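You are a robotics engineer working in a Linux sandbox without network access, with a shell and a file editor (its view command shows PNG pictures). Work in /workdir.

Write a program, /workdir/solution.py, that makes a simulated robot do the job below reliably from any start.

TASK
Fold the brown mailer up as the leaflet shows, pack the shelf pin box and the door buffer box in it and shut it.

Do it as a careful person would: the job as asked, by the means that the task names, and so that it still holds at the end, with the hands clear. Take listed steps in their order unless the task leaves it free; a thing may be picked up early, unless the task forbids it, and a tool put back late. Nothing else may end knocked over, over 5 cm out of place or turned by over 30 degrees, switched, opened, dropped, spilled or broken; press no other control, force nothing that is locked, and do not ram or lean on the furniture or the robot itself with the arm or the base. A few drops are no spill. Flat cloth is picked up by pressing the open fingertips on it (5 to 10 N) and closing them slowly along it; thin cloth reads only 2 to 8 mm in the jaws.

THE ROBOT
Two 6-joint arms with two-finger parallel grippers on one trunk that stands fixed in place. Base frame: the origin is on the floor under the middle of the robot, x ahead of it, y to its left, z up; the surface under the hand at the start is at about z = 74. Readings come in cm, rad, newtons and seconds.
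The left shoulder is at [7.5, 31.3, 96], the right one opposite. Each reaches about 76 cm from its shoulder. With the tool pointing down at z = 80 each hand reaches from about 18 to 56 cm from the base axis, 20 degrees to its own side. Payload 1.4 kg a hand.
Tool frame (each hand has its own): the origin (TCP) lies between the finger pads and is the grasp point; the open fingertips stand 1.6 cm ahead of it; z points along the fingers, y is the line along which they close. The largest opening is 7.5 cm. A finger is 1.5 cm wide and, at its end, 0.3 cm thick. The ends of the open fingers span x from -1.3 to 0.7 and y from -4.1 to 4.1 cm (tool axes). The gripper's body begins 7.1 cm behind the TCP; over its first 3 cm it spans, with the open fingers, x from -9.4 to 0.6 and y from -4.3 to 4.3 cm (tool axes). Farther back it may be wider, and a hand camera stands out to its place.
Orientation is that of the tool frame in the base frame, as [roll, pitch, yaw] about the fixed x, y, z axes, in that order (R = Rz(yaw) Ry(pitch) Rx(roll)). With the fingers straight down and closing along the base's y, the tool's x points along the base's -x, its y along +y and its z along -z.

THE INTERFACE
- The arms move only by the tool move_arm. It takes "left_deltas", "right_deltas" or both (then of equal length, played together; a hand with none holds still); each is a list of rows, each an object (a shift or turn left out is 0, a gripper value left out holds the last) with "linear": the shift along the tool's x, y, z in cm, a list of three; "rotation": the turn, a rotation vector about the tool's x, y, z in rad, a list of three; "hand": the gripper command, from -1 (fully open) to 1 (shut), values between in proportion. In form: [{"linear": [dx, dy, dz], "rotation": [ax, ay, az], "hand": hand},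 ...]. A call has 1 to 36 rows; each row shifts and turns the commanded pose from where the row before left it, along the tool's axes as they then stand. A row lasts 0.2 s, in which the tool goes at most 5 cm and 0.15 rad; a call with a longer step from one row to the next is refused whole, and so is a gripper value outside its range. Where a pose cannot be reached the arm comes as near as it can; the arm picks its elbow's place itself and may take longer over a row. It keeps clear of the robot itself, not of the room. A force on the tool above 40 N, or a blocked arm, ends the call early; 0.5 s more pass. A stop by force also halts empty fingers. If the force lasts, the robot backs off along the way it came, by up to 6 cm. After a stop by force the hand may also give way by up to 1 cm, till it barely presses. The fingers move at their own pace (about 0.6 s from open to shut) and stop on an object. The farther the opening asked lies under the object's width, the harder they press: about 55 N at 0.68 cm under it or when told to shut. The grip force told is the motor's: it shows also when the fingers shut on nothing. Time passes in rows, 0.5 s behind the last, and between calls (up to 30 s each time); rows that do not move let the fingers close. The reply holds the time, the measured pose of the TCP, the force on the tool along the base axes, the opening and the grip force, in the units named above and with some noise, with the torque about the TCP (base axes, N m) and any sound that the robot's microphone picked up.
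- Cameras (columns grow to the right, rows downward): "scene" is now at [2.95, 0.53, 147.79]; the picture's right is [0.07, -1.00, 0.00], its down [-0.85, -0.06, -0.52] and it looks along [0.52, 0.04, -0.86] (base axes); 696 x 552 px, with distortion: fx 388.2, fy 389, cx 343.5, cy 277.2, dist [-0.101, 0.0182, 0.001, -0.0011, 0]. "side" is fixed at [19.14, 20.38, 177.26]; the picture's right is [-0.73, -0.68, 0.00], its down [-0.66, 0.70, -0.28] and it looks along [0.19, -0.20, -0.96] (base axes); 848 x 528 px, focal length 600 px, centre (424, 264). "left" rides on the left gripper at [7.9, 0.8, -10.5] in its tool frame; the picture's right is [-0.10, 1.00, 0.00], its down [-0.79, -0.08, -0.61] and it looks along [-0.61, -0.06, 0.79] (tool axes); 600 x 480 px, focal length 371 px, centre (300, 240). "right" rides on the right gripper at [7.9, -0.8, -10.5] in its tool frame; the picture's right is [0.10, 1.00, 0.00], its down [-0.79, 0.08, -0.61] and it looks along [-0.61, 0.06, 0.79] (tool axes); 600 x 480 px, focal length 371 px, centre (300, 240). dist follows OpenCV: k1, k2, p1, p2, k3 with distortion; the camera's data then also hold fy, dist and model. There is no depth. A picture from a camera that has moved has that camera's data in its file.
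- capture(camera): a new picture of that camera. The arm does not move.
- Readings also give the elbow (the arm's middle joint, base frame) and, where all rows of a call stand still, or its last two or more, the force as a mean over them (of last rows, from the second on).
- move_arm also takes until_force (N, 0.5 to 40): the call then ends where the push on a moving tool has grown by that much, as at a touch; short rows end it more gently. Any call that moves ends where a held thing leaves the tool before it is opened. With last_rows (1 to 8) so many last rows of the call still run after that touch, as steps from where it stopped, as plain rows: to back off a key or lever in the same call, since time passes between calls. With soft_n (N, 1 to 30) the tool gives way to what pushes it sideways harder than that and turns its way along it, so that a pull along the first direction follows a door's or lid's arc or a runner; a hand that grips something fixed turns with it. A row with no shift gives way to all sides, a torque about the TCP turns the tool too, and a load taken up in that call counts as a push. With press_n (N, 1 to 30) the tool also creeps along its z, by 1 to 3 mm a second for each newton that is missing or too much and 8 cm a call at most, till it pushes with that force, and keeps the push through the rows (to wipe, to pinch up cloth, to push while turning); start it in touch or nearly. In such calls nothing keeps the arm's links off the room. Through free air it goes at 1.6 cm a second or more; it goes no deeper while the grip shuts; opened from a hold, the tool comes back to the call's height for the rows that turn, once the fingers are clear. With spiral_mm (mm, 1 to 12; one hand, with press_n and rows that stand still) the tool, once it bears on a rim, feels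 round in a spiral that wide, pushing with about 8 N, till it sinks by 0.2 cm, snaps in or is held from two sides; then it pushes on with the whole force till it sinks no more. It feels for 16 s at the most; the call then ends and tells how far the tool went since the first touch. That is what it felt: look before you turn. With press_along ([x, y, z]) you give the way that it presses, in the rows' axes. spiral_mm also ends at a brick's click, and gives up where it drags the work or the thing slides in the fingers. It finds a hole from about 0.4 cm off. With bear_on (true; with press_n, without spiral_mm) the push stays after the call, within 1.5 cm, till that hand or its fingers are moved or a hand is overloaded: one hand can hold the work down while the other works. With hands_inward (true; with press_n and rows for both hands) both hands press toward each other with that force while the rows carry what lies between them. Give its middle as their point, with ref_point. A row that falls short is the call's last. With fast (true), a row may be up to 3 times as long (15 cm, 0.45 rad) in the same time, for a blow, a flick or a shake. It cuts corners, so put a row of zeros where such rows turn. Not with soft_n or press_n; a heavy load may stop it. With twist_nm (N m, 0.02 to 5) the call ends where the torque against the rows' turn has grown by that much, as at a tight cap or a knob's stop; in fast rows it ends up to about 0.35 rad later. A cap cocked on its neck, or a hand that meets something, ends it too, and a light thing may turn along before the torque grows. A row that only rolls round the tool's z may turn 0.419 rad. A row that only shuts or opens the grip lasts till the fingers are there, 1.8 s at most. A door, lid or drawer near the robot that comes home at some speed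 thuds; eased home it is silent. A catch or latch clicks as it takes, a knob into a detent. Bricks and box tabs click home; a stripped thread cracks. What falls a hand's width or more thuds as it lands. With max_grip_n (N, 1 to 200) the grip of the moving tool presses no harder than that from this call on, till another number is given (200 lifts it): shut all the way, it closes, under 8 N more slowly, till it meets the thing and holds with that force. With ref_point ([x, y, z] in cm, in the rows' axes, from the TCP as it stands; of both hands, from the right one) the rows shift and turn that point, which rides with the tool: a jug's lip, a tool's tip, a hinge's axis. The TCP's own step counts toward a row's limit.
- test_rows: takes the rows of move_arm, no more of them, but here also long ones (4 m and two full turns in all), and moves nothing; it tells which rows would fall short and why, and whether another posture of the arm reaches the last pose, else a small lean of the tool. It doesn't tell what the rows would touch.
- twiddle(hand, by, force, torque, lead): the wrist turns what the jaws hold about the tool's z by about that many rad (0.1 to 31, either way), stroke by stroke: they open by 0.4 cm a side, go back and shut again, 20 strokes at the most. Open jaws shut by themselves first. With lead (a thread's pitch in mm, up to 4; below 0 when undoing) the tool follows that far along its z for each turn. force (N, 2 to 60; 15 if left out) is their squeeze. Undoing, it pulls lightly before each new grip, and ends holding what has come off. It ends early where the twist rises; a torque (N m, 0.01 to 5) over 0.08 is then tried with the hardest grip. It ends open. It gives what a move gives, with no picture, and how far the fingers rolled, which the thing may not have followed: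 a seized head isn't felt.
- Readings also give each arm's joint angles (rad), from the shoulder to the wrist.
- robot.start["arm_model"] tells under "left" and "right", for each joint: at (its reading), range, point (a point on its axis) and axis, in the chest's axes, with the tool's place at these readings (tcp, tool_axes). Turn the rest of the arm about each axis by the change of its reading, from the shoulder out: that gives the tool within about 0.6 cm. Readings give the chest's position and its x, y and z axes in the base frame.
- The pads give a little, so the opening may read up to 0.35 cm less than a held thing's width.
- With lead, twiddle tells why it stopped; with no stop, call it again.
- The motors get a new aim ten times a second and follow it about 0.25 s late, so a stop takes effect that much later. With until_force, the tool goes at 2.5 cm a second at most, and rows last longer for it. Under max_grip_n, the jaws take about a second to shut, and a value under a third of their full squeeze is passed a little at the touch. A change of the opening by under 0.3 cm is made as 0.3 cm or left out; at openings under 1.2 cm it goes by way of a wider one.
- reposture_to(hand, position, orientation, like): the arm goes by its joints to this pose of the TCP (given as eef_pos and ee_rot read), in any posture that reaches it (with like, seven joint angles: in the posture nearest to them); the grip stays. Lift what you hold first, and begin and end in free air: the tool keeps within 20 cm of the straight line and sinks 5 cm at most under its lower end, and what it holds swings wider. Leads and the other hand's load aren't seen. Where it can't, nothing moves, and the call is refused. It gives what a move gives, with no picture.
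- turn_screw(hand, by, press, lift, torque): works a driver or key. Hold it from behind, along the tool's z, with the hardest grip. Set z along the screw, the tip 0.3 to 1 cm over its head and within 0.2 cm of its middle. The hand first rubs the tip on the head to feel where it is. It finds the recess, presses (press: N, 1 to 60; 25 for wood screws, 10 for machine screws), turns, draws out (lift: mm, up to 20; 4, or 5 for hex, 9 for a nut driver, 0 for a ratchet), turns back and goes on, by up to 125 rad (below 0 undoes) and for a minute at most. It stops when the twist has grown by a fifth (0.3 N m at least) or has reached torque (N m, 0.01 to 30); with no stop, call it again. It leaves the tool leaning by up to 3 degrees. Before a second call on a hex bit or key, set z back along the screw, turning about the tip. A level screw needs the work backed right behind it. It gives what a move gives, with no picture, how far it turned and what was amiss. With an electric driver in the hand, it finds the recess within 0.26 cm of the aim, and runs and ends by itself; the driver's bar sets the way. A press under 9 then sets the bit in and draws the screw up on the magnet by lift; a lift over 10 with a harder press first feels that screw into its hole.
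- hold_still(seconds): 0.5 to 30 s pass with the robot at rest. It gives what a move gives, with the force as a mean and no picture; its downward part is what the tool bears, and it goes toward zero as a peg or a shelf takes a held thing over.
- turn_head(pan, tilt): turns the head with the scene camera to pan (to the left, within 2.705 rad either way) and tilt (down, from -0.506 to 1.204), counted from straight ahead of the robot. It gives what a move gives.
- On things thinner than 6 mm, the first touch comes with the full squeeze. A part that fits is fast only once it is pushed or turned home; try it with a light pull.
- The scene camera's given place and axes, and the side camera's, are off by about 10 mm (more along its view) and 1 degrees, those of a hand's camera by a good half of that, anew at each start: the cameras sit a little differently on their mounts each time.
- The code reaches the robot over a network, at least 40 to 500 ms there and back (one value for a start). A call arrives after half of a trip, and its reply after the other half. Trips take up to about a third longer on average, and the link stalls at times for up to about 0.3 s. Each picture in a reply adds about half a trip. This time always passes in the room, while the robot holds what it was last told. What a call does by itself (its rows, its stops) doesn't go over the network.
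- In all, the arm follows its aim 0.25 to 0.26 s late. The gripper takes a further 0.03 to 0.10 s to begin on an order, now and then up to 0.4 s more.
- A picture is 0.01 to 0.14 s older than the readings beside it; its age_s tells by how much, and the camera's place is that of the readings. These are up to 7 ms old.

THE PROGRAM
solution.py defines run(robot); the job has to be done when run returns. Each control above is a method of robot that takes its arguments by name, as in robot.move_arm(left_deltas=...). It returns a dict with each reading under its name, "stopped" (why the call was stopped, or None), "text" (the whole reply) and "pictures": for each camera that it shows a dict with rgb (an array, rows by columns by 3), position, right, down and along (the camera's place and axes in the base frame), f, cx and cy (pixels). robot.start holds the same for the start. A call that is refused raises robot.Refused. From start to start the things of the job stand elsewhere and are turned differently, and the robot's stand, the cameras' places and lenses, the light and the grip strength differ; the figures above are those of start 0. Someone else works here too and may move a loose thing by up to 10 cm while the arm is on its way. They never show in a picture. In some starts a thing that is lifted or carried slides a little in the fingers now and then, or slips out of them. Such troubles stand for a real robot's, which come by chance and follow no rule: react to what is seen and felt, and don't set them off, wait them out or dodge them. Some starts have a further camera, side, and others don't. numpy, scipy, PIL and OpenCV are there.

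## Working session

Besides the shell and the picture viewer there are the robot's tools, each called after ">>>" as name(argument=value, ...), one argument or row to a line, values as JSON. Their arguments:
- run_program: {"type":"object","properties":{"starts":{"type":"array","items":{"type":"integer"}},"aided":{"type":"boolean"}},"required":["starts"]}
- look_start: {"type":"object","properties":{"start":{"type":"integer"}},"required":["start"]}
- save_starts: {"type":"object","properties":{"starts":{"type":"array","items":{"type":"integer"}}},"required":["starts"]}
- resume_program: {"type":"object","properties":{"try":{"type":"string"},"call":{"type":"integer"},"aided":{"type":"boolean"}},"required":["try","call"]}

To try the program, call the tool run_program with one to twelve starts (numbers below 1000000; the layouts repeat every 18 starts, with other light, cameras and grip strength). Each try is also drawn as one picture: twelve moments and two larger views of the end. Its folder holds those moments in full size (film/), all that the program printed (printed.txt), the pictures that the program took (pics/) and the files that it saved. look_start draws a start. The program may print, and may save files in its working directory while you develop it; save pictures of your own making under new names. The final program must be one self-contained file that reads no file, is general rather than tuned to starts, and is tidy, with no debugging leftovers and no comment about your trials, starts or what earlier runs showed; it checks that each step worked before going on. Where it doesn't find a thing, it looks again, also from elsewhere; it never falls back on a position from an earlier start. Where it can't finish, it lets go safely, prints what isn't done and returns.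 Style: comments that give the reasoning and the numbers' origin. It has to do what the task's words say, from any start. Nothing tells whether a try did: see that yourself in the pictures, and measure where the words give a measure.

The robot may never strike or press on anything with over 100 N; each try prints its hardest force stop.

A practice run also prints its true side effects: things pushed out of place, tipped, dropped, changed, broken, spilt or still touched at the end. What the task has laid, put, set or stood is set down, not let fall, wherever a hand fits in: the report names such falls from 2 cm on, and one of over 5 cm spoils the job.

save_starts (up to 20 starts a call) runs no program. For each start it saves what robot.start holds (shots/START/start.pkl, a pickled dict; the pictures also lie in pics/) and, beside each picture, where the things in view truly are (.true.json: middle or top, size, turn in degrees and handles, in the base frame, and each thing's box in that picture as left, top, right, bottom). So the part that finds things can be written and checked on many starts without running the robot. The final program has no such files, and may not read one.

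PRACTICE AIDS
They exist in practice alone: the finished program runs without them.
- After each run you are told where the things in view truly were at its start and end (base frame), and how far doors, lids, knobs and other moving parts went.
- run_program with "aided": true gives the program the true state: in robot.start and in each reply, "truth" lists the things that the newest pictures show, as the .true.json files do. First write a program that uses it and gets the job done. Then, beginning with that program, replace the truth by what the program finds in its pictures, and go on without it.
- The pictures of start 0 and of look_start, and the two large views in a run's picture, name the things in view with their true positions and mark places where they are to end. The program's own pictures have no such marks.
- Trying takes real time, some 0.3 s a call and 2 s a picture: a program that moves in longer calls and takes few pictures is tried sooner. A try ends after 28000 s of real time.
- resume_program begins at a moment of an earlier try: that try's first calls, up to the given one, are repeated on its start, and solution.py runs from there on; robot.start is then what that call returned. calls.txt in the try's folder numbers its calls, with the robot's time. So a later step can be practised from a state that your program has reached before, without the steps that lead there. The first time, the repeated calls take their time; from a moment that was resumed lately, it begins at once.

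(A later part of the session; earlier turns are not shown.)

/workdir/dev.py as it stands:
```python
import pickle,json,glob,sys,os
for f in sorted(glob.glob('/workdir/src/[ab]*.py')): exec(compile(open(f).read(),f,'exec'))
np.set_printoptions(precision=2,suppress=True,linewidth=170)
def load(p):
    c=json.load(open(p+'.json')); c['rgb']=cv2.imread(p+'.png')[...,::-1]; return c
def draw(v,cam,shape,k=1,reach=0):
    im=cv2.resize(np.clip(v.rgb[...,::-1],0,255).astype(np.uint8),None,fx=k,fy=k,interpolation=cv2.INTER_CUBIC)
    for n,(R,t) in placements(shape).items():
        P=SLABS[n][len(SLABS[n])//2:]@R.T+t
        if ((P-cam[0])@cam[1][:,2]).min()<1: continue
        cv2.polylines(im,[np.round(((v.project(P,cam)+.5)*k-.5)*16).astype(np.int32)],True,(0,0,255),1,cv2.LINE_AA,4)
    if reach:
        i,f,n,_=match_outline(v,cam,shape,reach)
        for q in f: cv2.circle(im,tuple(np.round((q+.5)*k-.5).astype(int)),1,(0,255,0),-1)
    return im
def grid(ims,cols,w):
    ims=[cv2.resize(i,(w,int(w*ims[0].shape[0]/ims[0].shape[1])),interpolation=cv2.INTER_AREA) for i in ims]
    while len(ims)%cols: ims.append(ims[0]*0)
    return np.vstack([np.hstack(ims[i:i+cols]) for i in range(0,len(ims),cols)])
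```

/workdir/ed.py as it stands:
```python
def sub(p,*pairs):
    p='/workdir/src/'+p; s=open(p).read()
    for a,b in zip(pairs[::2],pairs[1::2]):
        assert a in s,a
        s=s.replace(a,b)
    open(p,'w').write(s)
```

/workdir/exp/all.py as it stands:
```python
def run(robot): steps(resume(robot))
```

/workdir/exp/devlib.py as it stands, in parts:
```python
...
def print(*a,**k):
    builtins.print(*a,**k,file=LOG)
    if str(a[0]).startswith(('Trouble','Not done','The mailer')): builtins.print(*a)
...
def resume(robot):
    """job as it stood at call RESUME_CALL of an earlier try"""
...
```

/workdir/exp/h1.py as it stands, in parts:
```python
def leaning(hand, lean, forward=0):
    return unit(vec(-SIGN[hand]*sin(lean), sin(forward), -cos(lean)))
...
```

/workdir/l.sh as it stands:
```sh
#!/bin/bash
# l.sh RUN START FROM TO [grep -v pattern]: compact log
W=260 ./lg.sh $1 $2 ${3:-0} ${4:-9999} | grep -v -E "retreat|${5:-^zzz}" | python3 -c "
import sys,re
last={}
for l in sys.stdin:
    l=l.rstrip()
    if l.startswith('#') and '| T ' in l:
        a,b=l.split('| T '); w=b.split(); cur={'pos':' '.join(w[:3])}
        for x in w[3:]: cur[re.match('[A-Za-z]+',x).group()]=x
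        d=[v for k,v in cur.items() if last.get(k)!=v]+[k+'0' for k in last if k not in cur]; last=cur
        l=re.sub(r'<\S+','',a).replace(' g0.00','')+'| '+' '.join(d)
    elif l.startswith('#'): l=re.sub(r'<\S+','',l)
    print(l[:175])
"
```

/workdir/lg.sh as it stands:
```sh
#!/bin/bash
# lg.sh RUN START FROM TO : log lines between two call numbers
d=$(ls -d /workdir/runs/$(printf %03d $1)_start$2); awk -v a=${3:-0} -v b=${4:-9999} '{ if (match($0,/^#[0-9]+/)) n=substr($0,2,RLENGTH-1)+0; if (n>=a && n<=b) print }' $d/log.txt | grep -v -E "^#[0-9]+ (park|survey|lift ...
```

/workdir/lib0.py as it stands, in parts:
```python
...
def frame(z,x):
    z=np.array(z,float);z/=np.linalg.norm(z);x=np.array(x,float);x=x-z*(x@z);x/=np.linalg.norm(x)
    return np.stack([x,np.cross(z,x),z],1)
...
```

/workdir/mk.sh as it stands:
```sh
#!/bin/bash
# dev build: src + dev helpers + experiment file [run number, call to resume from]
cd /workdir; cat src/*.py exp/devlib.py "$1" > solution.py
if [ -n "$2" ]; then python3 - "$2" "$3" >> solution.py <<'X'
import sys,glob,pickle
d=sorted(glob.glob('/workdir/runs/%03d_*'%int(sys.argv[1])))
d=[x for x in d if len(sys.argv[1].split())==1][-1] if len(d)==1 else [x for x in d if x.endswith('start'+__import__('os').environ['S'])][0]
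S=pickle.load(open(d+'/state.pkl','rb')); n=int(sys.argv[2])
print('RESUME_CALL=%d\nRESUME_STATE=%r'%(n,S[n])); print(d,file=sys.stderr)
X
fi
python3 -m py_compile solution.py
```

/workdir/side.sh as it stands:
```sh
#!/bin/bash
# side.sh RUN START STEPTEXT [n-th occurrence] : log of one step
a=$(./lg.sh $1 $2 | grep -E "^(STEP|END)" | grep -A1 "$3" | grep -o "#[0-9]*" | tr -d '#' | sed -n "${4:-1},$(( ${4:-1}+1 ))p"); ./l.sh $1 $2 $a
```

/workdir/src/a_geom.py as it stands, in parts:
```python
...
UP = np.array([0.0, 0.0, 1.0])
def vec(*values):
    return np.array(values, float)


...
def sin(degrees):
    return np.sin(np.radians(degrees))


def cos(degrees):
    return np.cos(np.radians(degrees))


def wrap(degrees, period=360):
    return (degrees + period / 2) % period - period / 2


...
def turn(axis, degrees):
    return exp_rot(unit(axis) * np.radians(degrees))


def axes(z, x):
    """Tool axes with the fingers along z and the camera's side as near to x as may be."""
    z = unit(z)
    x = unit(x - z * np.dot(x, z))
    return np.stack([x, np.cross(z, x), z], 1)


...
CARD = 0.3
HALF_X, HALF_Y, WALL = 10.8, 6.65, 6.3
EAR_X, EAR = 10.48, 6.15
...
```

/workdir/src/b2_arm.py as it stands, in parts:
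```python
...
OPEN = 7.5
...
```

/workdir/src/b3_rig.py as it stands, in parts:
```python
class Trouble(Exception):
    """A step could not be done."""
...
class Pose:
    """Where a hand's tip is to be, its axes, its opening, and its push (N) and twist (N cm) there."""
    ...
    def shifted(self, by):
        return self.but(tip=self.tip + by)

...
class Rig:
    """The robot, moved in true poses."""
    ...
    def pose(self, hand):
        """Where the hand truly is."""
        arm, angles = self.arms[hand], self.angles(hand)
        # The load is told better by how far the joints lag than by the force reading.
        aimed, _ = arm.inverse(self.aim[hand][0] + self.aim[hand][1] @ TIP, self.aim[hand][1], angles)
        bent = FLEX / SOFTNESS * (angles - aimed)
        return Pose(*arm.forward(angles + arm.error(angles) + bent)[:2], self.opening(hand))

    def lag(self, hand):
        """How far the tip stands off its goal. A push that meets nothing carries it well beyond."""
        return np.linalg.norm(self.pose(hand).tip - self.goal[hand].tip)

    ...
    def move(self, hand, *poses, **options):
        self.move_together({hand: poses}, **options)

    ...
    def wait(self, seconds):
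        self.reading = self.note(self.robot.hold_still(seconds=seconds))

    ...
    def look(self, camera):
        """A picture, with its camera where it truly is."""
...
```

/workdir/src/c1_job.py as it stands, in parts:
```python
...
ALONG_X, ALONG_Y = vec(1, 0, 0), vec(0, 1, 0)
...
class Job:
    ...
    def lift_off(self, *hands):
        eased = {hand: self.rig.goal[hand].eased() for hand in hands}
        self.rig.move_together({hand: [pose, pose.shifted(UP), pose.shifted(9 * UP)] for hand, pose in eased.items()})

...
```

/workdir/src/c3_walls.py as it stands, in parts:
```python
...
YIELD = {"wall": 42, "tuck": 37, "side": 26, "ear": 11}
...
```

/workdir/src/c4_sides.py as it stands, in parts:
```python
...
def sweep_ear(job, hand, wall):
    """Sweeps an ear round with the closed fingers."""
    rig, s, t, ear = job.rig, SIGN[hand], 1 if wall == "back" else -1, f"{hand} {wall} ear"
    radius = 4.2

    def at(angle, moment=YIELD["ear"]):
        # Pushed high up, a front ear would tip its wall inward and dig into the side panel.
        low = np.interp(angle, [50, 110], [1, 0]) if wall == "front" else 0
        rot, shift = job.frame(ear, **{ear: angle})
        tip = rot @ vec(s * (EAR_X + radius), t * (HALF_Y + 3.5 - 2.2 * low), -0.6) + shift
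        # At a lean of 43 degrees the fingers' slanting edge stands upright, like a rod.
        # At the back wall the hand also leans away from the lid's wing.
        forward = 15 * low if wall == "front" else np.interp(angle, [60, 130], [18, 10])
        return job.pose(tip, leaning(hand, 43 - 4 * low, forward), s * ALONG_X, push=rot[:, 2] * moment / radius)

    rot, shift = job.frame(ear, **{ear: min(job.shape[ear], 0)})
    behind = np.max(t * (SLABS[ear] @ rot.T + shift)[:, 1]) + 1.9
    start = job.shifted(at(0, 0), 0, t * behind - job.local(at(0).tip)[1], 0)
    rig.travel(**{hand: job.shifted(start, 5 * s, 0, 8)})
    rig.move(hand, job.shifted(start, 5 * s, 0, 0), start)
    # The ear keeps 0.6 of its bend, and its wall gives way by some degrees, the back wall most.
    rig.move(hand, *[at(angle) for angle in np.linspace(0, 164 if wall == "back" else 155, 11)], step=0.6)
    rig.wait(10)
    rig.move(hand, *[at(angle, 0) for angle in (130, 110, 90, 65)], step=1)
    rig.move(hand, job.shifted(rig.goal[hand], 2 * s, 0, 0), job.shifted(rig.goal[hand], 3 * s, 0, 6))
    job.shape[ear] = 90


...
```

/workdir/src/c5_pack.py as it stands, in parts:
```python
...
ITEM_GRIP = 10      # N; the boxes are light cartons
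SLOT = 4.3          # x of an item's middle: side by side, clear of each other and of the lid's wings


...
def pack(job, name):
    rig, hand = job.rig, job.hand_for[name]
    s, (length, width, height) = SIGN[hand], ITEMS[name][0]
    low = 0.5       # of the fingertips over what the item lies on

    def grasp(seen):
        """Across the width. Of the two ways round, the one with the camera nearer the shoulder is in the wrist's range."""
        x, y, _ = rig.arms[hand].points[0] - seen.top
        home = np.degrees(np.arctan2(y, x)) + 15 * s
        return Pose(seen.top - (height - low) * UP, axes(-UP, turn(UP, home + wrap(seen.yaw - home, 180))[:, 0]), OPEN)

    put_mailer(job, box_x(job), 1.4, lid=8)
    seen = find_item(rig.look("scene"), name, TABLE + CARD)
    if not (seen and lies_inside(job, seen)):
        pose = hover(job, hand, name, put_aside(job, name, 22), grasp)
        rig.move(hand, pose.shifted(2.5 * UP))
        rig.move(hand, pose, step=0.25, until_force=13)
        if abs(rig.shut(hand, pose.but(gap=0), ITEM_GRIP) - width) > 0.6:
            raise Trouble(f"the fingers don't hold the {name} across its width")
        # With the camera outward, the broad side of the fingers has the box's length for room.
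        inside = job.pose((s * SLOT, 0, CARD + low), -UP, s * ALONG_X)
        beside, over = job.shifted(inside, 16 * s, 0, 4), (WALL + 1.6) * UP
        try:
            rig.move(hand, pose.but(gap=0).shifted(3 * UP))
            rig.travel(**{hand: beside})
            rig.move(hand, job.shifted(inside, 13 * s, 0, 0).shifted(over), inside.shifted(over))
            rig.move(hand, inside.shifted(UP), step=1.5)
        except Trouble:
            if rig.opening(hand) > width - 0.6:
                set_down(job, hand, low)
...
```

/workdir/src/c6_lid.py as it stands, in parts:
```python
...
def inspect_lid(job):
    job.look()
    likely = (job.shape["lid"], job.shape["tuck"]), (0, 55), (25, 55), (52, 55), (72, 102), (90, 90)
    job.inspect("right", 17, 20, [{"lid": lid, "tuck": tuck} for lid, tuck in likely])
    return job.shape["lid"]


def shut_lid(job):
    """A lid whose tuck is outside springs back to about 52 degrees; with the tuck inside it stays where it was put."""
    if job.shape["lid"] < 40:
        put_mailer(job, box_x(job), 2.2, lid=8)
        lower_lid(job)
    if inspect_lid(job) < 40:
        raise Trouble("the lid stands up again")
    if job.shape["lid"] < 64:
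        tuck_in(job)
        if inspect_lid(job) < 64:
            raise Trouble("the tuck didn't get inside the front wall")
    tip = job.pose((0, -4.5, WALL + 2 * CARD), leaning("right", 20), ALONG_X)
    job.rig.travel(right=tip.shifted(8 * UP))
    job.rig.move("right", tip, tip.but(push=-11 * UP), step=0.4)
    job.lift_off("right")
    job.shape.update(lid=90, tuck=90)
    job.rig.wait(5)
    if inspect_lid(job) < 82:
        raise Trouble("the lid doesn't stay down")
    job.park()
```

View /workdir/runs/074_start185/film.png

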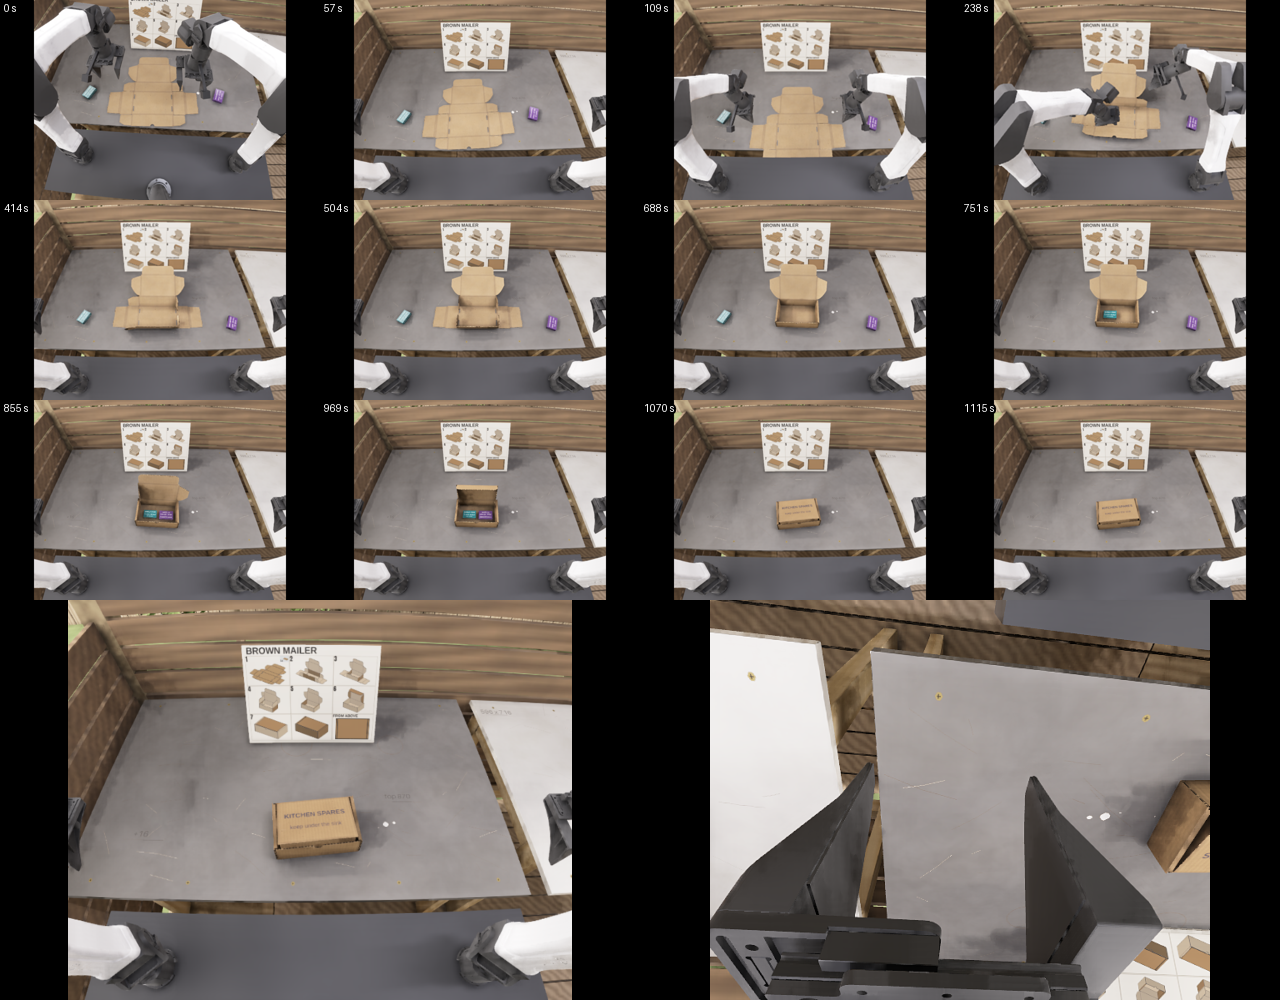

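```bash
cd /workdir && python3 - <<'X'
import re,glob,numpy as np
for f in sorted(glob.glob('runs/0[67]*/log.txt')):
    t=open(f).read(); m=re.search(r'END \[\] .* T (\S+) (\S+) (\S+) .* l(\d+) .*s\[(\S+), (\S+), \S+\](\S+) d\[(\S+), (\S+), \S+\](\S+)',t)
    if not m: continue
    x,y,w,l,a,b,aw,c,d,cw=map(float,m.groups()); R=np.array([[np.cos(np.radians(w)),np.sin(np.radians(w))],[-np.sin(np.radians(w)),np.cos(np.radians(w))]])
    p=[q for q in t.split('\n') if re.match(r'#\d+ shut_lid',q)]
    print(f[5:-8],l,np.round(R@[a-x,b-y],1),np.round(R@[c-x,d-y],1),' '.join(p[-1].split()[3:6]) if p else '')
X
grep -l "left the tool" runs/0[5-7]*/log.txt; ./side.sh 74 187 "move the two" 1 | cut -c1-150 | tail -12
```

```text
060_start1 54.0 [-4.1 -0.3] [ 4.6 -0.3] 
060_start13 92.0 [-4.3 -0.3] [ 4.5 -0.6] 
060_start4 91.0 [-4.4 -0.1] [ 4.6 -0.1] 
066_start2 91.0 [-3.4 -0.3] [ 4.3 -0.4] 0.0,-5.2,6.5 e0.0,-0.7,-0.4 F-1,-0,3
066_start7 91.0 [-4.  -0.2] [ 4.5 -0.1] -0.1,-4.2,6.6 e-0.1,0.3,-0.3 F-3,2,5
067_start5 89.0 [-4.5  0.2] [ 4.8 -0.1] 0.4,-4.8,6.9 e0.4,-0.3,-0.0 F-0,-0,3
068_start27 91.0 [-4.3 -0. ] [4.1 0.2] 0.3,-4.8,6.3 e0.3,-0.3,-0.6 F-2,1,10
068_start29 91.0 [-4.4  0. ] [4.6 0.1] 0.6,-4.6,6.4 e0.6,-0.1,-0.5 F-1,0,3
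068_start30 91.0 [-3.7  0.1] [ 4.7 -0.3] 0.0,-4.9,6.4 e0.0,-0.4,-0.5 F2,-4,4
071_start1005 91.0 [-4.5  0.4] [ 4.6 -0.2] 0.7,-4.9,6.6 e0.7,-0.4,-0.3 F-3,2,6
071_start140 91.0 [-4.4  0.3] [4.9 0.3] 0.6,-4.5,6.5 e0.6,-0.0,-0.4 F0,-2,5
071_start2014 91.0 [-4.7  0.4] [ 4.3 -0.3] -0.0,-5.0,6.4 e-0.0,-0.5,-0.5 F-1,1,3
071_start510 91.0 [-3.7 -0. ] [ 4.6 -0.3] 0.2,-4.9,6.7 e0.2,-0.4,-0.2 F-0,-0,4
073_start30005 89.0 [-4.  -0.1] [ 4.7 -0.1] 0.2,-4.6,6.8 e0.2,-0.1,-0.1 F1,-3,2
074_start180 91.0 [-4.5  0. ] [ 4.3 -0. ] 0.2,-4.7,6.3 e0.2,-0.2,-0.6 F-1,1,8
074_start181 91.0 [-4.5  0.1] [ 4.1 -0.2] -0.0,-4.8,6.6 e-0.0,-0.3,-0.3 F-2,1,4
074_start182 91.0 [-3.6 -0.3] [ 4.6 -0.4] 0.4,-5.0,6.4 e0.4,-0.5,-0.5 F-1,1,3
074_start183 90.0 [-4.1  0. ] [4.4 0.1] 0.1,-5.1,6.5 e0.1,-0.6,-0.4 F-0,-0,4
074_start184 91.0 [-4.3  0.2] [ 4.4 -0.5] 0.4,-5.2,6.3 e0.4,-0.7,-0.6 F-2,2,6
074_start185 82.0 [-4.   0.2] [ 4.6 -0.2] 0.6,-5.2,8.1 e0.6,-0.7,1.2 F2,-2,26
074_start186 91.0 [-4.5  0.1] [ 4.4 -0.6] -0.0,-4.9,6.6 e-0.0,-0.4,-0.3 F1,-2,8
074_start187 91.0 [-3.9 -0.1] [ 4.8 -0. ] 0.3,-4.7,6.4 e0.3,-0.2,-0.5 F-2,5,6
074_start188 91.0 [-4.3  0.2] [4.6 0. ] 0.3,-5.1,6.3 e0.3,-0.6,-0.6 F0,-2,5
runs/056_start0/log.txt
  ITEM door  ([49.7, -37.3, 75.8], 47, True) | s[36.5, 40.9, 74.9]-46 d[51.0, -36.2, 74.9]-132
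#42 hover r 26.3,36.7,10.9 e0.4,-0.1,0.1 F-0,-8,-0 g0.00 | s[36.5, 40.9, 74.9]-46 d[51.0, -36.2, 74.9]-132
  ITEM door  ([50.0, -37.0, 75.8], 47, True) | s[36.5, 40.9, 74.9]-46 d[51.0, -36.2, 74.9]-132
#44 drag_item r 21.5,36.1,3.1 e0.3,-0.1,0.1 F-1,4,0 g0.00 | s[36.5, 40.9, 74.9]-46 d[44.6, -33.2, 74.9]-135
#45 drag_item r 22.1,36.4,0.8 e0.9,0.2,-1.0 F-1,1,0 g0.00 | s[36.5, 40.9, 74.9]-46 d[44.6, -33.2, 74.9]-135
Trouble while trying to move the two small boxes out of the way: the fingertip missed the door buffer box
#50 wait 0.5 | 
STEP move the two small boxes out of the way #50 t100 T 27.5 -1.4 -115 s[36.5, 40.9, 74.9]-46 d[44.6, -33.2, 74.9]-135
  ITEM shelf ([36.3, 39.7, 75.9], 134, True) | s[36.5, 40.9, 74.9]-46 d[44.6, -33.2, 74.9]-135
  ITEM door  ([43.2, -34.1, 75.8], 43, True) | s[36.5, 40.9, 74.9]-46 d[44.6, -33.2, 74.9]-135
  ITEM shelf ([36.3, 39.7, 75.9], 134, True) | s[36.5, 40.9, 74.9]-46 d[44.6, -33.2, 74.9]-135
  ITEM door  ([43.2, -34.0, 75.8], 42, True) | s[36.5, 40.9, 74.9]-46 d[44.6, -33.2, 74.9]-135
```

```bash
cd /workdir && cat > exp/k.py <<'X'
def run(robot):
    job=resume(robot); rig=job.rig; hand='right'; ear='right back ear'; s=t=1; radius=4.2
    def at(angle, moment=YIELD["ear"]):
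        rot, shift = job.frame(ear, **{ear: angle})
        tip = rot @ vec(s * (EAR_X + radius), t * (HALF_Y + 3.5), -0.6) + shift
        return job.pose(tip, leaning(hand, 43, np.interp(angle, [60, 130], [18, 10])), s * ALONG_X, push=rot[:, 2] * moment / radius)
    for k,a in enumerate(np.linspace(0,164,11)[:7]):
        rig.move(hand,at(a),step=.6)
        if k in(1,3,5): rig.look('right'); rig.look('scene')
X
S=181 ./mk.sh exp/k.py 74 130
```

```text
/workdir/runs/074_start181
```

>>> resume_program(
  try="074_start181",
  call=130,
  aided=true,
)

```text
start 181: the program ran to its end; ended at 345 s after 13 calls; force stops 0; side effects: spares is still touched; spares right dust is still touched; spares right back ear is still touched; picture: runs/075_start181/film.png
truly, at the start (base frame, cm): brown mailer middle [28.6, 3.6, 74.1], turned -65.0 degrees; shelf pin box middle [39.4, 36.8, 74.9], turned -160.0 degrees; brown mailer inside top [28.9, 3.8, 74.3], turned -65.0 degrees; door buffer box middle [43.1, -24.3, 74.9], turned 171.0 degrees; brown mailer left back ear middle [31.5, 19.9, 74.1], turned to 0.0 degrees (shut 90.0, open 0.0); brown mailer left outer wall middle [22.6, 16.3, 74.1], turned to 0.0 degrees (shut 90.0, open 0.0); brown mailer left wall top middle [21.1, 19.4, 74.1], turned to 0.0 degrees (shut 90.0, open 0.0); brown mailer left inner wall middle [19.6, 22.5, 74.1], turned to 0.0 degrees (shut 90.0, open 0.0); brown mailer back wall middle [37.4, 7.8, 74.1], turned to -0.0 degrees (shut 90.0, open 0.0); brown mailer left lid wing middle [41.1, 22.9, 74.1], turned to 0.0 degrees (shut 90.0, open 0.0); brown mailer lid middle [46.1, 11.9, 74.1], turned to -0.0 degrees (shut 90.0, open 0.0); brown mailer front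 wall middle [19.7, -0.6, 74.1], turned to 0.0 degrees (shut 90.0, open 0.0); brown mailer right inner wall middle [37.5, -15.3, 74.1], turned to 0.0 degrees (shut 90.0, open 0.0); brown mailer right front ear middle [25.6, -12.7, 74.1], turned to -0.0 degrees (shut 90.0, open 0.0); brown mailer right back ear middle [43.1, -4.4, 74.1], turned to 0.0 degrees (shut 90.0, open 0.0); brown mailer tuck flap middle [54.5, 15.9, 74.1], turned to -0.0 degrees (shut 90.0, open 0.0)
truly, at the end (base frame, cm): brown mailer middle [41.0, 1.3, 74.2], turned -92.0 degrees; shelf pin box middle [35.0, 40.3, 74.9], turned -158.0 degrees; brown mailer inside top [41.4, 1.3, 74.3], turned -92.0 degrees; door buffer box middle [37.3, -39.9, 74.9], turned 165.0 degrees; brown mailer right back ear middle [45.9, -12.3, 77.1], turned to 13.1 degrees (shut 90.0, open 0.0); brown mailer front wall middle [34.1, 1.6, 77.3], turned to 86.1 degrees (shut 90.0, open 0.0); brown mailer right lid wing middle [49.2, -10.9, 86.4], turned to 19.4 degrees (shut 90.0, open 0.0); brown mailer right outer wall middle [40.4, -12.6, 74.2], turned to -0.2 degrees (shut 90.0, open 0.0); brown mailer back wall middle [47.1, 1.1, 77.3], turned to 98.9 degrees (shut 90.0, open 0.0); brown mailer right wall top middle [40.2, -16.1, 74.2], turned to 1.1 degrees (shut 90.0, open 0.0); brown mailer left outer wall middle [41.6, 15.3, 74.2], turned to 0.3 degrees (shut 90.0, open 0.0); brown mailer left front ear middle [34.2, 15.1, 77.1], turned to -9.9 degrees (shut 90.0, open 0.0); brown mailer right inner wall middle [40.1, -19.5, 74.2], turned to 0.1 degrees (shut 90.0, open 0.0); brown mailer right front ear middle [33.0, -11.8, 77.2], turned to -9.9 degrees (shut 90.0, open 0.0); brown mailer left back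 ear middle [47.8, 14.6, 77.1], turned to -0.8 degrees (shut 90.0, open 0.0); brown mailer left wall top middle [41.7, 18.8, 74.2], turned to 0.0 degrees (shut 90.0, open 0.0)
truly, parts that move: brown mailer left back ear turns from 90 (shut) to 0 (open) degrees: 0 at the start, -12.7 to 0 on the way, -0.8 at the end; brown mailer left outer wall turns from 90 (shut) to 0 (open) degrees: 0 at the start, 0 to 2.1 on the way, 0.3 at the end; brown mailer left wall top turns from 90 (shut) to 0 (open) degrees: 0 at the start, -0.1 to 0 on the way, 0 at the end; brown mailer left inner wall turns from 90 (shut) to 0 (open) degrees: 0 at the start, 0 to 0.1 on the way, 0 at the end; brown mailer back wall turns from 90 (shut) to 0 (open) degrees: -0 at the start, -0 to 140.9 on the way, 98.9 at the end; brown mailer left lid wing turns from 90 (shut) to 0 (open) degrees: 0 at the start, 0 to 0 on the way, 0 at the end; brown mailer lid turns from 90 (shut) to 0 (open) degrees: -0 at the start, -76 to 2.5 on the way, -41 at the end; brown mailer front wall turns from 90 (shut) to 0 (open) degrees: 0 at the start, 0 to 144.4 on the way, 86.1 at the end
```

```bash
cd /workdir && ./l.sh 75 181; ls runs/075_start181/pics; cat mont.py
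```

```text
#131  r 14.1,8.3,3.5 e-0.6,-0.0,0.2 F1,4,1 | 41.0 1.3 -92 f86 b84 l-41 E-10,-1,-10,7 W0,19
#132  r 14.2,6.5,3.3 e-0.6,-0.6,-0.3 F-0,5,-2 | b96 E-10,-1,-10,12
#135  r 14.1,6.2,4.0 e-0.3,0.1,-0.0 F2,6,-2 | b98 E-10,-1,-10,13
#136  r 14.0,5.9,4.3 e0.2,0.9,0.0 F4,6,-0 | b101
#139  r 13.4,5.7,4.6 e0.5,1.5,0.2 F5,7,0 | b102
#140  r 12.2,5.7,5.2 e0.4,2.0,0.5 F5,5,-1 | 
#143  r 11.8,6.1,5.2 e1.2,2.6,0.5 F12,1,6 | b99
167_right.json
167_right.png
168_scene.json
168_scene.png
171_right.json
171_right.png
172_scene.json
172_scene.png
175_right.json
175_right.png
176_scene.json
176_scene.png
import cv2,sys,numpy as np
def mont(files,out,cols=3,w=None):
    ims=[cv2.imread(f) if isinstance(f,str) else f for f in files]
    if w: ims=[cv2.resize(i,(w,int(i.shape[0]*w/i.shape[1])),interpolation=cv2.INTER_AREA) for i in ims]
    H=max(i.shape[0] for i in ims);W=max(i.shape[1] for i in ims)
    rows=(len(ims)+cols-1)//cols
    M=np.zeros((rows*H,cols*W,3),np.uint8)
    for k,i in enumerate(ims):
        M[k//cols*H:k//cols*H+i.shape[0],k%cols*W:k%cols*W+i.shape[1]]=i
    cv2.imwrite(out,M)
if __name__=='__main__':
    mont(sys.argv[4:],sys.argv[1],int(sys.argv[2]),int(sys.argv[3]))
```

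```bash
cd /workdir && python3 - <<'X'
from ed import sub
sub('c4_sides.py','''        # Pushed high up, a front ear would tip its wall inward and dig into the side panel.
        low = np.interp(angle, [50, 110], [1, 0]) if wall == "front" else 0
        rot, shift = job.frame(ear, **{ear: angle})
        tip = rot @ vec(s * (EAR_X + radius), t * (HALF_Y + 3.5 - 2.2 * low), -0.6) + shift
        # At a lean of 43 degrees the fingers' slanting edge stands upright, like a rod.
        # At the back wall the hand also leans away from the lid's wing.
        forward = 15 * low if wall == "front" else np.interp(angle, [60, 130], [18, 10])
        return job.pose(tip, leaning(hand, 43 - 4 * low, forward), s * ALONG_X, push=rot[:, 2] * moment / radius)
''','''        # Pushed high up, an ear would tip its wall inward and dig into the side panel. So the tip is low
        # and leads the way, once the fingers have got out from between the back ear and the lid's wing.
        low = np.interp(angle, [50, 110], [1, 0])
        forward = 15 * low if wall == "front" else np.interp(angle, [0, 25, 70, 130], [10, -9, -9, 8])
        rot, shift = job.frame(ear, **{ear: angle})
        tip = rot @ vec(s * (EAR_X + radius), t * (HALF_Y + 3.5 - (2 - 0.2 * t) * low), -0.6) + shift
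        # At a lean of 43 degrees the fingers' slanting edge stands upright, like a rod.
        return job.pose(tip, leaning(hand, 43 - 4 * low, forward), s * ALONG_X, push=rot[:, 2] * moment / radius)
''','''    rig.wait(10)
    rig.move(hand, *[at(angle, 0) for angle in (130''','''    if rig.lag(hand) > 3:
        rig.move(hand, start, job.shifted(start, 5 * s, 0, 0))
        raise Trouble(f"the {ear} doesn't give way")
    rig.wait(10)
    rig.move(hand, *[at(angle, 0) for angle in (130''')
sub('c5_pack.py','''SLOT = 4.3          # x of an item's middle: side by side, clear of each other and of the lid's wings
''','''SLOT = 4.0          # x of an item's middle: lying lengthwise, they leave 2 cm to the lid's wings and 3 between them
''','''        home = np.degrees(np.arctan2(y, x)) + 15 * s
        return Pose(seen.top - (height - low) * UP, axes(-UP, turn(UP, home + wrap(seen.yaw - home, 180))[:, 0]), OPEN)
''','''        home = np.degrees(np.arctan2(y, x))
        camera = turn(UP, home + wrap(seen.yaw - home, 180))[:, 0]
        return Pose(seen.top - (height - low) * UP, axes(-cos(lean) * UP - sin(lean) * camera, camera), OPEN)
''','''    low = 0.5       # of the fingertips over what the item lies on
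''','''    low = 0.55      # of the fingertips over what the item lies on
    lean = 12       # toward the camera, which keeps the fingers' broad side off the back wall
''','''        # With the camera outward, the broad side of the fingers has the box's length for room.
        inside = job.pose((s * SLOT, 0, CARD + low), -UP, s * ALONG_X)
''','''        inside = job.pose((s * SLOT, 0.3, CARD + low), leaning(hand, 0, lean), -ALONG_Y)
''')
sub('c6_lid.py','''    job.lift_off("right")
    job.shape.update(lid=90, tuck=90)
    job.rig.wait(5)
    if inspect_lid(job) < 82:
''','''    # On a shut lid the tip ends 0.1 to 0.6 cm under its goal.
    proud = job.rig.pose("right").tip[2] - tip.tip[2]
    job.lift_off("right")
    if proud > 0.6:
        raise Trouble("something under the lid keeps it up")
    job.shape.update(lid=90, tuck=90)
    job.rig.wait(5)
    if inspect_lid(job) < 83:
''')
X
./mk.sh exp/all.py; python3 dry.py 4 v | grep -E "sweep_ear|pack" | sed -n '1,4p;11,14p;21,45p' | cut -c1-190; python3 reach.py 4 11 | cut -c1-200
cat > exp/k.py <<'X'
def run(robot):
    job=resume(robot); _m=Rig.play
    def slow(rig,tracks,**k):
        n=len(list(tracks.values())[0])
        for i in range(0,n,6): _m(rig,{h:p[i:i+6] for h,p in tracks.items()},**k)
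    Rig.play=slow
    sweep_ear(job,'right','back')
X
S=181 ./mk.sh exp/k.py 74 128
```

```text
4 sweep_ear:1313<fold_ears:1332 marg 9.6 rj4 | tab 11.7 rcam | plat 11.9 r | card 9.6 rbody/right wing | fing 5.5 r/right wing | hands 20.1  | leaf 16.9 r
4 sweep_ear:1314<fold_ears:1332 marg 30.8 rj6 | tab 3.7 rcam | plat 27.6 r | leaf 12.0 r | card 1.3 rbody/right wing | fing 0.0 r/right wing | hands 13.3 
4 sweep_ear:1316<fold_ears:1332 marg 39.2 rj6 | tab 3.7 rcam | plat 21.9 r | leaf 12.4 r | card 1.4 rbody/right wing | fing 0.1 r/right wing | hands 6.7 
4 sweep_ear:1321<fold_ears:1332 marg 42.7 rj6 | tab 5.2 rcam | plat 21.9 r | leaf 18.0 r | card 2.2 rbody/right wing | fing 2.4 r/back | hands 7.2 
4 sweep_ear:1313<fold_ears:1332 marg 9.6 lj4 | tab 11.7 lcam | plat 12.1 l | card 10.8 lbody/left wing | fing 6.5 l/left wing | hands 20.1  | leaf 16.3 l
4 sweep_ear:1314<fold_ears:1332 marg 33.0 lj6 | tab 3.7 lcam | plat 28.2 l | leaf 11.5 l | card 2.4 lbody/left wing | fing 0.1 l/left wing | hands 13.3 
4 sweep_ear:1316<fold_ears:1332 marg 41.0 lj6 | tab 3.7 lcam | plat 22.3 l | leaf 12.0 l | card 2.7 lbody/left wing | fing 0.5 l/left wing | hands 6.7 
4 sweep_ear:1321<fold_ears:1332 marg 44.5 lj4 | tab 5.2 lcam | plat 22.3 l | leaf 17.5 l | card 3.5 lbody/left wing | fing 2.4 l/back | hands 7.2 
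4 hover:1015<pack:1534 marg 8.3 lj4 | tab 18.7 lbody | plat 9.9 l | card 18.1 lcam/front | fing 25.9 l/front | hands 70.6  | leaf 32.0 l
4 pack:1535 marg 32.0 lj6 | tab 11.5 lbody | plat 13.2 l | leaf 32.4 l | card 18.6 lcam/front | fing 26.5 l/front | hands 71.4 
4 pack:1536 marg 34.7 lj6 | tab 9.0 lbody | plat 13.2 l | card 18.4 lcam/left wing | fing 26.9 l/left wing | hands 74.4 
4 shut:496<pack:1537 marg 34.7 lj6 | tab 9.0 lbody | plat 14.9 l | card 18.4 lcam/left wing | fing 27.0 l/left wing | hands 75.0 
4 pack:1542 marg 34.7 lj6 | tab 10.5 lbody | plat 14.9 l | card 18.4 lcam/left wing | fing 27.2 l/left wing | hands 74.2 
4 pack:1543 marg 40.8 lj6 | tab 12.1 lbody | plat 12.8 l | leaf 21.4 l | card 4.7 lbody/left wing | fing 5.4 l/left wing | hands 56.5 
4 pack:1544 marg 37.5 lj4 | tab 15.2 lbody | plat 13.0 l | leaf 23.4 l | card 5.9 lbody/left wing | fing 5.1 l/left rim | hands 40.8 
4 pack:1545 marg 40.1 lj4 | tab 10.3 lbody | plat 12.5 l | leaf 20.7 l | card 2.8 lbody/lid | fing 2.5 l/lid | hands 40.8 
4 pack:1550 marg 50.1 lj4 | tab 9.2 lbody | plat 12.5 l | leaf 20.0 l | card 2.1 lbody/lid | fing 1.9 l/lid | hands 40.9 
4 let_go:855<pack:1551 marg 51.4 lj4 | tab 9.2 lbody | plat 12.5 l | leaf 20.0 l | card 2.1 lbody/lid | fing 1.1 l/left inner | hands 41.0 
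4 let_go:856<pack:1551 marg 34.7 lj4 | tab 11.3 lbody | plat 11.5 l | leaf 21.6 l | card 3.8 lbody/lid | fing 2.0 l/left inner | hands 40.5 
4 park:789<pack:1552 marg 6.6 lj4 | tab 20.9 lbody | plat 10.7 l | leaf 28.0 l | card 10.3 lbody/lid | fing 8.9 l/left rim | hands 43.9 
4 hover:1015<pack:1534 marg 12.3 rj4 | tab 18.8 rbody | plat 8.6 r | card 22.3 rbody/right wing | fing 22.0 r/right wing | hands 77.2 
4 pack:1535 marg 50.7 rj4 | tab 11.6 rbody | plat 8.4 r | card 18.7 rbody/right wing | fing 18.5 r/right wing | hands 77.4 
4 pack:1536 marg 53.8 rj3 | tab 9.1 rbody | plat 9.0 r | card 18.2 rbody/right wing | fing 18.5 r/right wing | hands 78.3 
4 shut:496<pack:1537 marg 53.8 rj3 | tab 9.1 rbody | plat 9.0 r | card 18.2 rbody/right wing | fing 19.8 r/right wing | hands 78.9 
4 pack:1542 marg 54.5 rj3 | tab 10.6 rbody | plat 9.0 r | card 18.5 rbody/right wing | fing 20.8 r/right wing | hands 78.1 
4 pack:1543 marg 56.4 rj3 | tab 12.2 rbody | plat 9.5 r | card 3.0 rbody/right wing | fing 4.1 r/right wing | hands 59.0  | leaf 22.7 r
4 pack:1544 marg 40.2 rj4 | tab 15.2 rbody | plat 12.4 r | leaf 23.9 r | card 4.4 rbody/right wing | fing 4.5 r/right wing | hands 43.4 
4 pack:1545 marg 42.8 rj4 | tab 10.3 rbody | plat 12.4 r | leaf 20.8 r | card 2.8 rbody/lid | fing 2.5 r/lid | hands 43.3 
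4 pack:1550 marg 53.0 rj4 | tab 9.2 rbody | plat 12.4 r | leaf 20.1 r | card 2.1 rbody/lid | fing 1.9 r/lid | hands 43.4 
4 let_go:855<pack:1551 marg 54.4 rj4 | tab 9.2 rbody | plat 12.4 r | leaf 20.1 r | card 2.1 rbody/lid | fing 0.9 r/right inner | hands 43.5 
4 let_go:856<pack:1551 marg 37.0 rj4 | tab 11.3 rbody | plat 11.4 r | leaf 21.7 r | card 3.8 rbody/lid | fing 1.8 r/right inner | hands 43.0 
4 park:789<pack:1552 marg 6.6 rj4 | tab 20.9 rbody | plat 10.7 r | leaf 28.1 r | card 9.5 rbody/right wing | fing 8.7 r/right wing | hands 46.4 
[(0, -90), (2.5, -90), (-2.5, -90), (0, -98), (0, -82), (2.5, -98), (-2.5, -82), (-2.5, -98), (2.5, -82)]
4 fold in the right ears       ....... ....... ....... 0-..... ....... 0-..... ....... 0-..... ....... ['rdeck sweep_ear:1314']
5 fold in the left ears        ....... ....... ....... ....... 0-..... ......- 0-..... ....... 0-..... ['ldeck sweep_ear:1314']
6 set the front wall upright   ....... ....... ....... ....... ....... ....... ....... ....... ....... []
7 fold the right side over and ....... ....... ....... ....... ....... ....... ....... ....... ....... []
8 fold the left side over and  ....... ....... ....... ....... ....... ....... ....... ....... ....... []
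9 seat the tabs                ....... ....... ....... ....... ....... ....... ....... ....... ....... []
10 pack the shelf pin box       ....... ....... ....... ....... ....... ....... ....... ....... ....... []
11 pack the door buffer box     ....... ....... ....... ....... ....... ....... ....... ....... ....... []/workdir/runs/074_start181
```

>>> resume_program(
  try="074_start181",
  call=128,
  aided=true,
)

```text
start 181: the program ran to its end; ended at 366 s after 16 calls; force stops 0; side effects: spares is still touched; picture: runs/076_start181/film.png
truly, at the start (base frame, cm): brown mailer middle [28.6, 3.6, 74.1], turned -65.0 degrees; shelf pin box middle [39.4, 36.8, 74.9], turned -160.0 degrees; brown mailer inside top [28.9, 3.8, 74.3], turned -65.0 degrees; door buffer box middle [43.1, -24.3, 74.9], turned 171.0 degrees; brown mailer left back ear middle [31.5, 19.9, 74.1], turned to 0.0 degrees (shut 90.0, open 0.0); brown mailer left outer wall middle [22.6, 16.3, 74.1], turned to 0.0 degrees (shut 90.0, open 0.0); brown mailer left wall top middle [21.1, 19.4, 74.1], turned to 0.0 degrees (shut 90.0, open 0.0); brown mailer left inner wall middle [19.6, 22.5, 74.1], turned to 0.0 degrees (shut 90.0, open 0.0); brown mailer back wall middle [37.4, 7.8, 74.1], turned to -0.0 degrees (shut 90.0, open 0.0); brown mailer left lid wing middle [41.1, 22.9, 74.1], turned to 0.0 degrees (shut 90.0, open 0.0); brown mailer lid middle [46.1, 11.9, 74.1], turned to -0.0 degrees (shut 90.0, open 0.0); brown mailer front wall middle [19.7, -0.6, 74.1], turned to 0.0 degrees (shut 90.0, open 0.0); brown mailer right inner wall middle [37.5, -15.3, 74.1], turned to 0.0 degrees (shut 90.0, open 0.0); brown mailer right front ear middle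 [25.6, -12.7, 74.1], turned to -0.0 degrees (shut 90.0, open 0.0); brown mailer right back ear middle [43.1, -4.4, 74.1], turned to 0.0 degrees (shut 90.0, open 0.0); brown mailer tuck flap middle [54.5, 15.9, 74.1], turned to -0.0 degrees (shut 90.0, open 0.0)
truly, at the end (base frame, cm): brown mailer middle [41.0, 1.3, 74.1], turned -92.0 degrees; shelf pin box middle [35.0, 40.3, 74.9], turned -158.0 degrees; brown mailer inside top [41.4, 1.3, 74.3], turned -92.0 degrees; door buffer box middle [37.3, -39.9, 74.9], turned 165.0 degrees; brown mailer front wall middle [34.2, 1.6, 77.3], turned to 86.1 degrees (shut 90.0, open 0.0); brown mailer right back ear middle [46.2, -9.4, 78.3], turned to 90.1 degrees (shut 90.0, open 0.0); brown mailer right wall top middle [40.3, -16.1, 74.2], turned to -0.1 degrees (shut 90.0, open 0.0); brown mailer right outer wall middle [40.4, -12.7, 74.2], turned to 0.0 degrees (shut 90.0, open 0.0); brown mailer left outer wall middle [41.6, 15.3, 74.1], turned to 0.0 degrees (shut 90.0, open 0.0); brown mailer left front ear middle [34.2, 15.1, 77.1], turned to -9.8 degrees (shut 90.0, open 0.0); brown mailer back wall middle [49.3, 1.0, 76.9], turned to 58.8 degrees (shut 90.0, open 0.0); brown mailer right inner wall middle [40.1, -19.6, 74.1], turned to 0.1 degrees (shut 90.0, open 0.0); brown mailer right front ear middle [33.1, -11.8, 77.1], turned to -9.8 degrees (shut 90.0, open 0.0); brown mailer right lid wing middle [56.8, -11.3, 81.5], turned to 14.6 degrees (shut 90.0, open 0.0); brown mailer left wall top middle [41.8, 18.8, 74.2], turned to 0.0 degrees (shut 90.0, open 0.0); brown mailer left back ear middle [49.8, 14.4, 76.7], turned to -0.8 degrees (shut 90.0, open 0.0)
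truly, parts that move: brown mailer left back ear turns from 90 (shut) to 0 (open) degrees: 0 at the start, -12.7 to 0 on the way, -0.8 at the end; brown mailer left outer wall turns from 90 (shut) to 0 (open) degrees: 0 at the start, 0 to 2.1 on the way, 0 at the end; brown mailer left wall top turns from 90 (shut) to 0 (open) degrees: 0 at the start, -0.1 to 0 on the way, 0 at the end; brown mailer left inner wall turns from 90 (shut) to 0 (open) degrees: 0 at the start, 0 to 0.1 on the way, 0 at the end; brown mailer back wall turns from 90 (shut) to 0 (open) degrees: -0 at the start, -0 to 140.9 on the way, 58.8 at the end; brown mailer left lid wing turns from 90 (shut) to 0 (open) degrees: 0 at the start, 0 to 0 on the way, 0 at the end; brown mailer lid turns from 90 (shut) to 0 (open) degrees: -0 at the start, -76 to 2.5 on the way, -46.9 at the end; brown mailer front wall turns from 90 (shut) to 0 (open) degrees: 0 at the start, 0 to 144.4 on the way, 86.1 at the end
```

```bash
cd /workdir && ./l.sh 76 181
```

```text
#129 slow r 40.1,-0.2,17.9 e-0.3,-0.5,0.1 F-1,-2,1 | 41.0 1.3 -92 f86 b72 l-41 E-10,-1,-10,-1 W0,19
#130 slow r 22.9,9.9,10.5 e-0.2,-0.4,-0.2 F-1,-4,1 | 
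#131 slow r 19.5,10.4,9.5 e-0.1,-0.5,-0.1 F1,-3,1 | 
#132 slow r 14.3,10.5,1.6 e-0.3,-0.4,0.0 F1,-3,2 | 
#133 slow r 14.1,7.4,1.5 e-0.5,-0.4,-0.1 F-0,5,-1 | b91 l-42 E-10,-1,-10,15 W0,16
#134 slow r 14.3,6.5,1.6 e-0.4,-0.7,-0.2 F1,-3,2 | l-45 E-10,-1,-10,16 W0,15
#135 slow r 14.3,5.6,1.9 e-0.3,-0.6,-0.2 F1,-4,1 | b90 l-47 E-10,-1,-10,20 W0,14
#136 slow r 13.3,4.0,2.2 e-0.5,-0.5,-0.3 F-1,4,-1 | b88 E-10,-1,-10,50 W0,15
#137 slow r 11.3,3.1,3.7 e-0.5,-0.4,-0.1 F0,4,-0 | b75 E-10,-1,-10,86
#138 slow r 9.3,3.1,4.5 e-0.7,-0.4,-0.0 F3,-2,0 | b69 E-10,-1,-10,109
#139 slow r 7.7,4.2,4.6 e-0.5,0.1,0.1 F-0,2,-2 | b65 E-10,-1,-10,127
#140 slow r 6.3,6.3,4.2 e-0.4,0.5,0.2 F2,-1,2 | b59 E-10,-1,-10,151
#141 wait 10 | 
#142 slow r 9.4,3.3,4.6 e-0.4,-0.2,-0.0 F-0,-1,-1 | E-10,-1,-10,108
#143 slow r 12.6,3.6,3.0 e-0.3,-0.3,-0.2 F1,-5,1 | E-10,-1,-10,90
#144 slow r 15.6,3.5,8.6 e-0.3,-0.4,-0.5 F0,0,-2 | 
```

```bash
cd /workdir && grep -n "def tool_points" -A22 chk.py
```

```text
4:def tool_points(gap):
5-    P=[];L=[]
6-    for s in (-1,1):
7-        for b in np.arange(0,8.8,.5):
8-            t=np.interp(b,[0,3.1,4.9,7.6,8.8],[.3,.8,1.5,2.7,2.7])
9-            for x in np.linspace(.6,-.6-.93*min(b,7.6),2+int(b)):
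10-                for y in (0,t): P.append((x,s*(gap/2+y),-b));L.append('tip' if b<2.6 else 'finger')
11-    for x in np.linspace(-9.5,.5,6):
12-        for y in np.linspace(-4.8,4.8,6):
13-            for z in (-8.7,-11.7): P.append((x,y,z));L.append('body')
14-    for z in np.arange(-13,-29,-2.5):
15-        for a in range(0,360,45): P.append((-4.5+4*cos(a),4*sin(a),z));L.append('wrist')
16-    for t in np.linspace(0,1,5):
17-        for y in (-1.8,1.8):
18-            for z in (-10.8,-13.5): P.append((t*9.4,y,z));L.append('cam')
19-    return np.array(P),np.array(L)
20-def panel_dist(P,shape):
21-    out={}
22-    for n,(R,t) in placements(shape).items():
23-        Q=(P-t)@R; poly=np.array(PANELS[n][3],float); c=poly.mean(0); d=np.full(len(P),-1e9)
24-        for a,b in zip(poly,np.roll(poly,-1,0)):
25-            m=unit([(b-a)[1],-(b-a)[0]]); m*=np.sign(m@(a-c)); d=np.maximum(d,(Q[:,:2]-a)@m)
26-        out[n]=np.hypot(np.maximum(d,0),np.maximum(np.abs(Q[:,2]-.15)-.15,0))
```

```bash
cd /workdir && python3 - <<'X'
from ed import sub
sub('c4_sides.py','''    radius = 4.2

''','''
''','''        # Pushed high up, an ear would tip its wall inward and dig into the side panel. So the tip is low
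        # and leads the way, once the fingers have got out from between the back ear and the lid's wing.
        low = np.interp(angle, [50, 110], [1, 0])
        forward = 15 * low if wall == "front" else np.interp(angle, [0, 25, 70, 130], [10, -9, -9, 8])
        rot, shift = job.frame(ear, **{ear: angle})
        tip = rot @ vec(s * (EAR_X + radius), t * (HALF_Y + 3.5 - (2 - 0.2 * t) * low), -0.6) + shift
        # At a lean of 43 degrees the fingers' slanting edge stands upright, like a rod.
        return job.pose(tip, leaning(hand, 43 - 4 * low, forward), s * ALONG_X, push=rot[:, 2] * moment / radius)
''','''        # Pushed hard high up, an ear would tip its wall inward and dig into the side panel. So at the front the
        # tip begins low and leads the way; at the back, where the lid's wing allows no such lean, it begins far out.
        # At a lean of 43 degrees the fingers' slanting edge stands upright, like a rod.
        first, last = ((4.2, 1.3, 39, 15), (4.2, 3.5, 43, 0)) if wall == "front" else ((5.2, 2.6, 48, 0), (4.2, 3.5, 43, 6))
        radius, height, lean, forward = (np.interp(angle, [50, 110], ends) for ends in zip(first, last))
        rot, shift = job.frame(ear, **{ear: angle})
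        tip = rot @ vec(s * (EAR_X + radius), t * (HALF_Y + height), -0.6) + shift
        return job.pose(tip, leaning(hand, lean, forward), s * ALONG_X, push=rot[:, 2] * moment / radius)
''')
X
./mk.sh exp/all.py; python3 dry.py 4 v | grep -E "sweep_ear|pack" | sed -n '1,4p' | cut -c1-190; python3 reach.py 4 5 | cut -c1-200; S=181 ./mk.sh exp/k.py 74 128
```

```text
4 sweep_ear:1312<fold_ears:1331 marg 7.9 rj4 | tab 10.6 rcam | plat 12.0 r | card 10.5 rbody/right wing | fing 7.0 r/right wing | hands 21.4  | leaf 17.4 r
4 sweep_ear:1313<fold_ears:1331 marg 24.4 rj6 | tab 2.6 rcam | plat 30.0 r | leaf 12.5 r | card 2.3 rbody/right wing | fing 1.1 r/right wing | hands 16.7 
4 sweep_ear:1315<fold_ears:1331 marg 33.9 rj6 | tab 2.6 rcam | plat 21.6 r | leaf 13.0 r | card 1.6 rbody/right wing | fing 1.1 r/right wing | hands 6.6 
4 sweep_ear:1320<fold_ears:1331 marg 40.9 rj6 | tab 4.6 rcam | plat 21.6 r | leaf 18.1 r | card 2.0 rbody/right wing | fing 2.3 r/back | hands 7.2 
[(0, -90), (2.5, -90), (-2.5, -90), (0, -98), (0, -82), (2.5, -98), (-2.5, -82), (-2.5, -98), (2.5, -82)]
4 fold in the right ears       ....... ....... ....... 0-..... ...-XXX 0-..... ..-XXXX 0-..... ....0-X ['rdeck sweep_ear:1313', 'rj4 sweep_ear:1312', "the right hand can't reach ["]
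5 fold in the left ears        ....... ....... ....... ..-XXXX 0-..... .-0XXXX 0-..... ...-XXX 0-..... ['ldeck sweep_ear:1313', 'lj4 sweep_ear:1312', "the left hand can't reach [5"]/workdir/runs/074_start181
```

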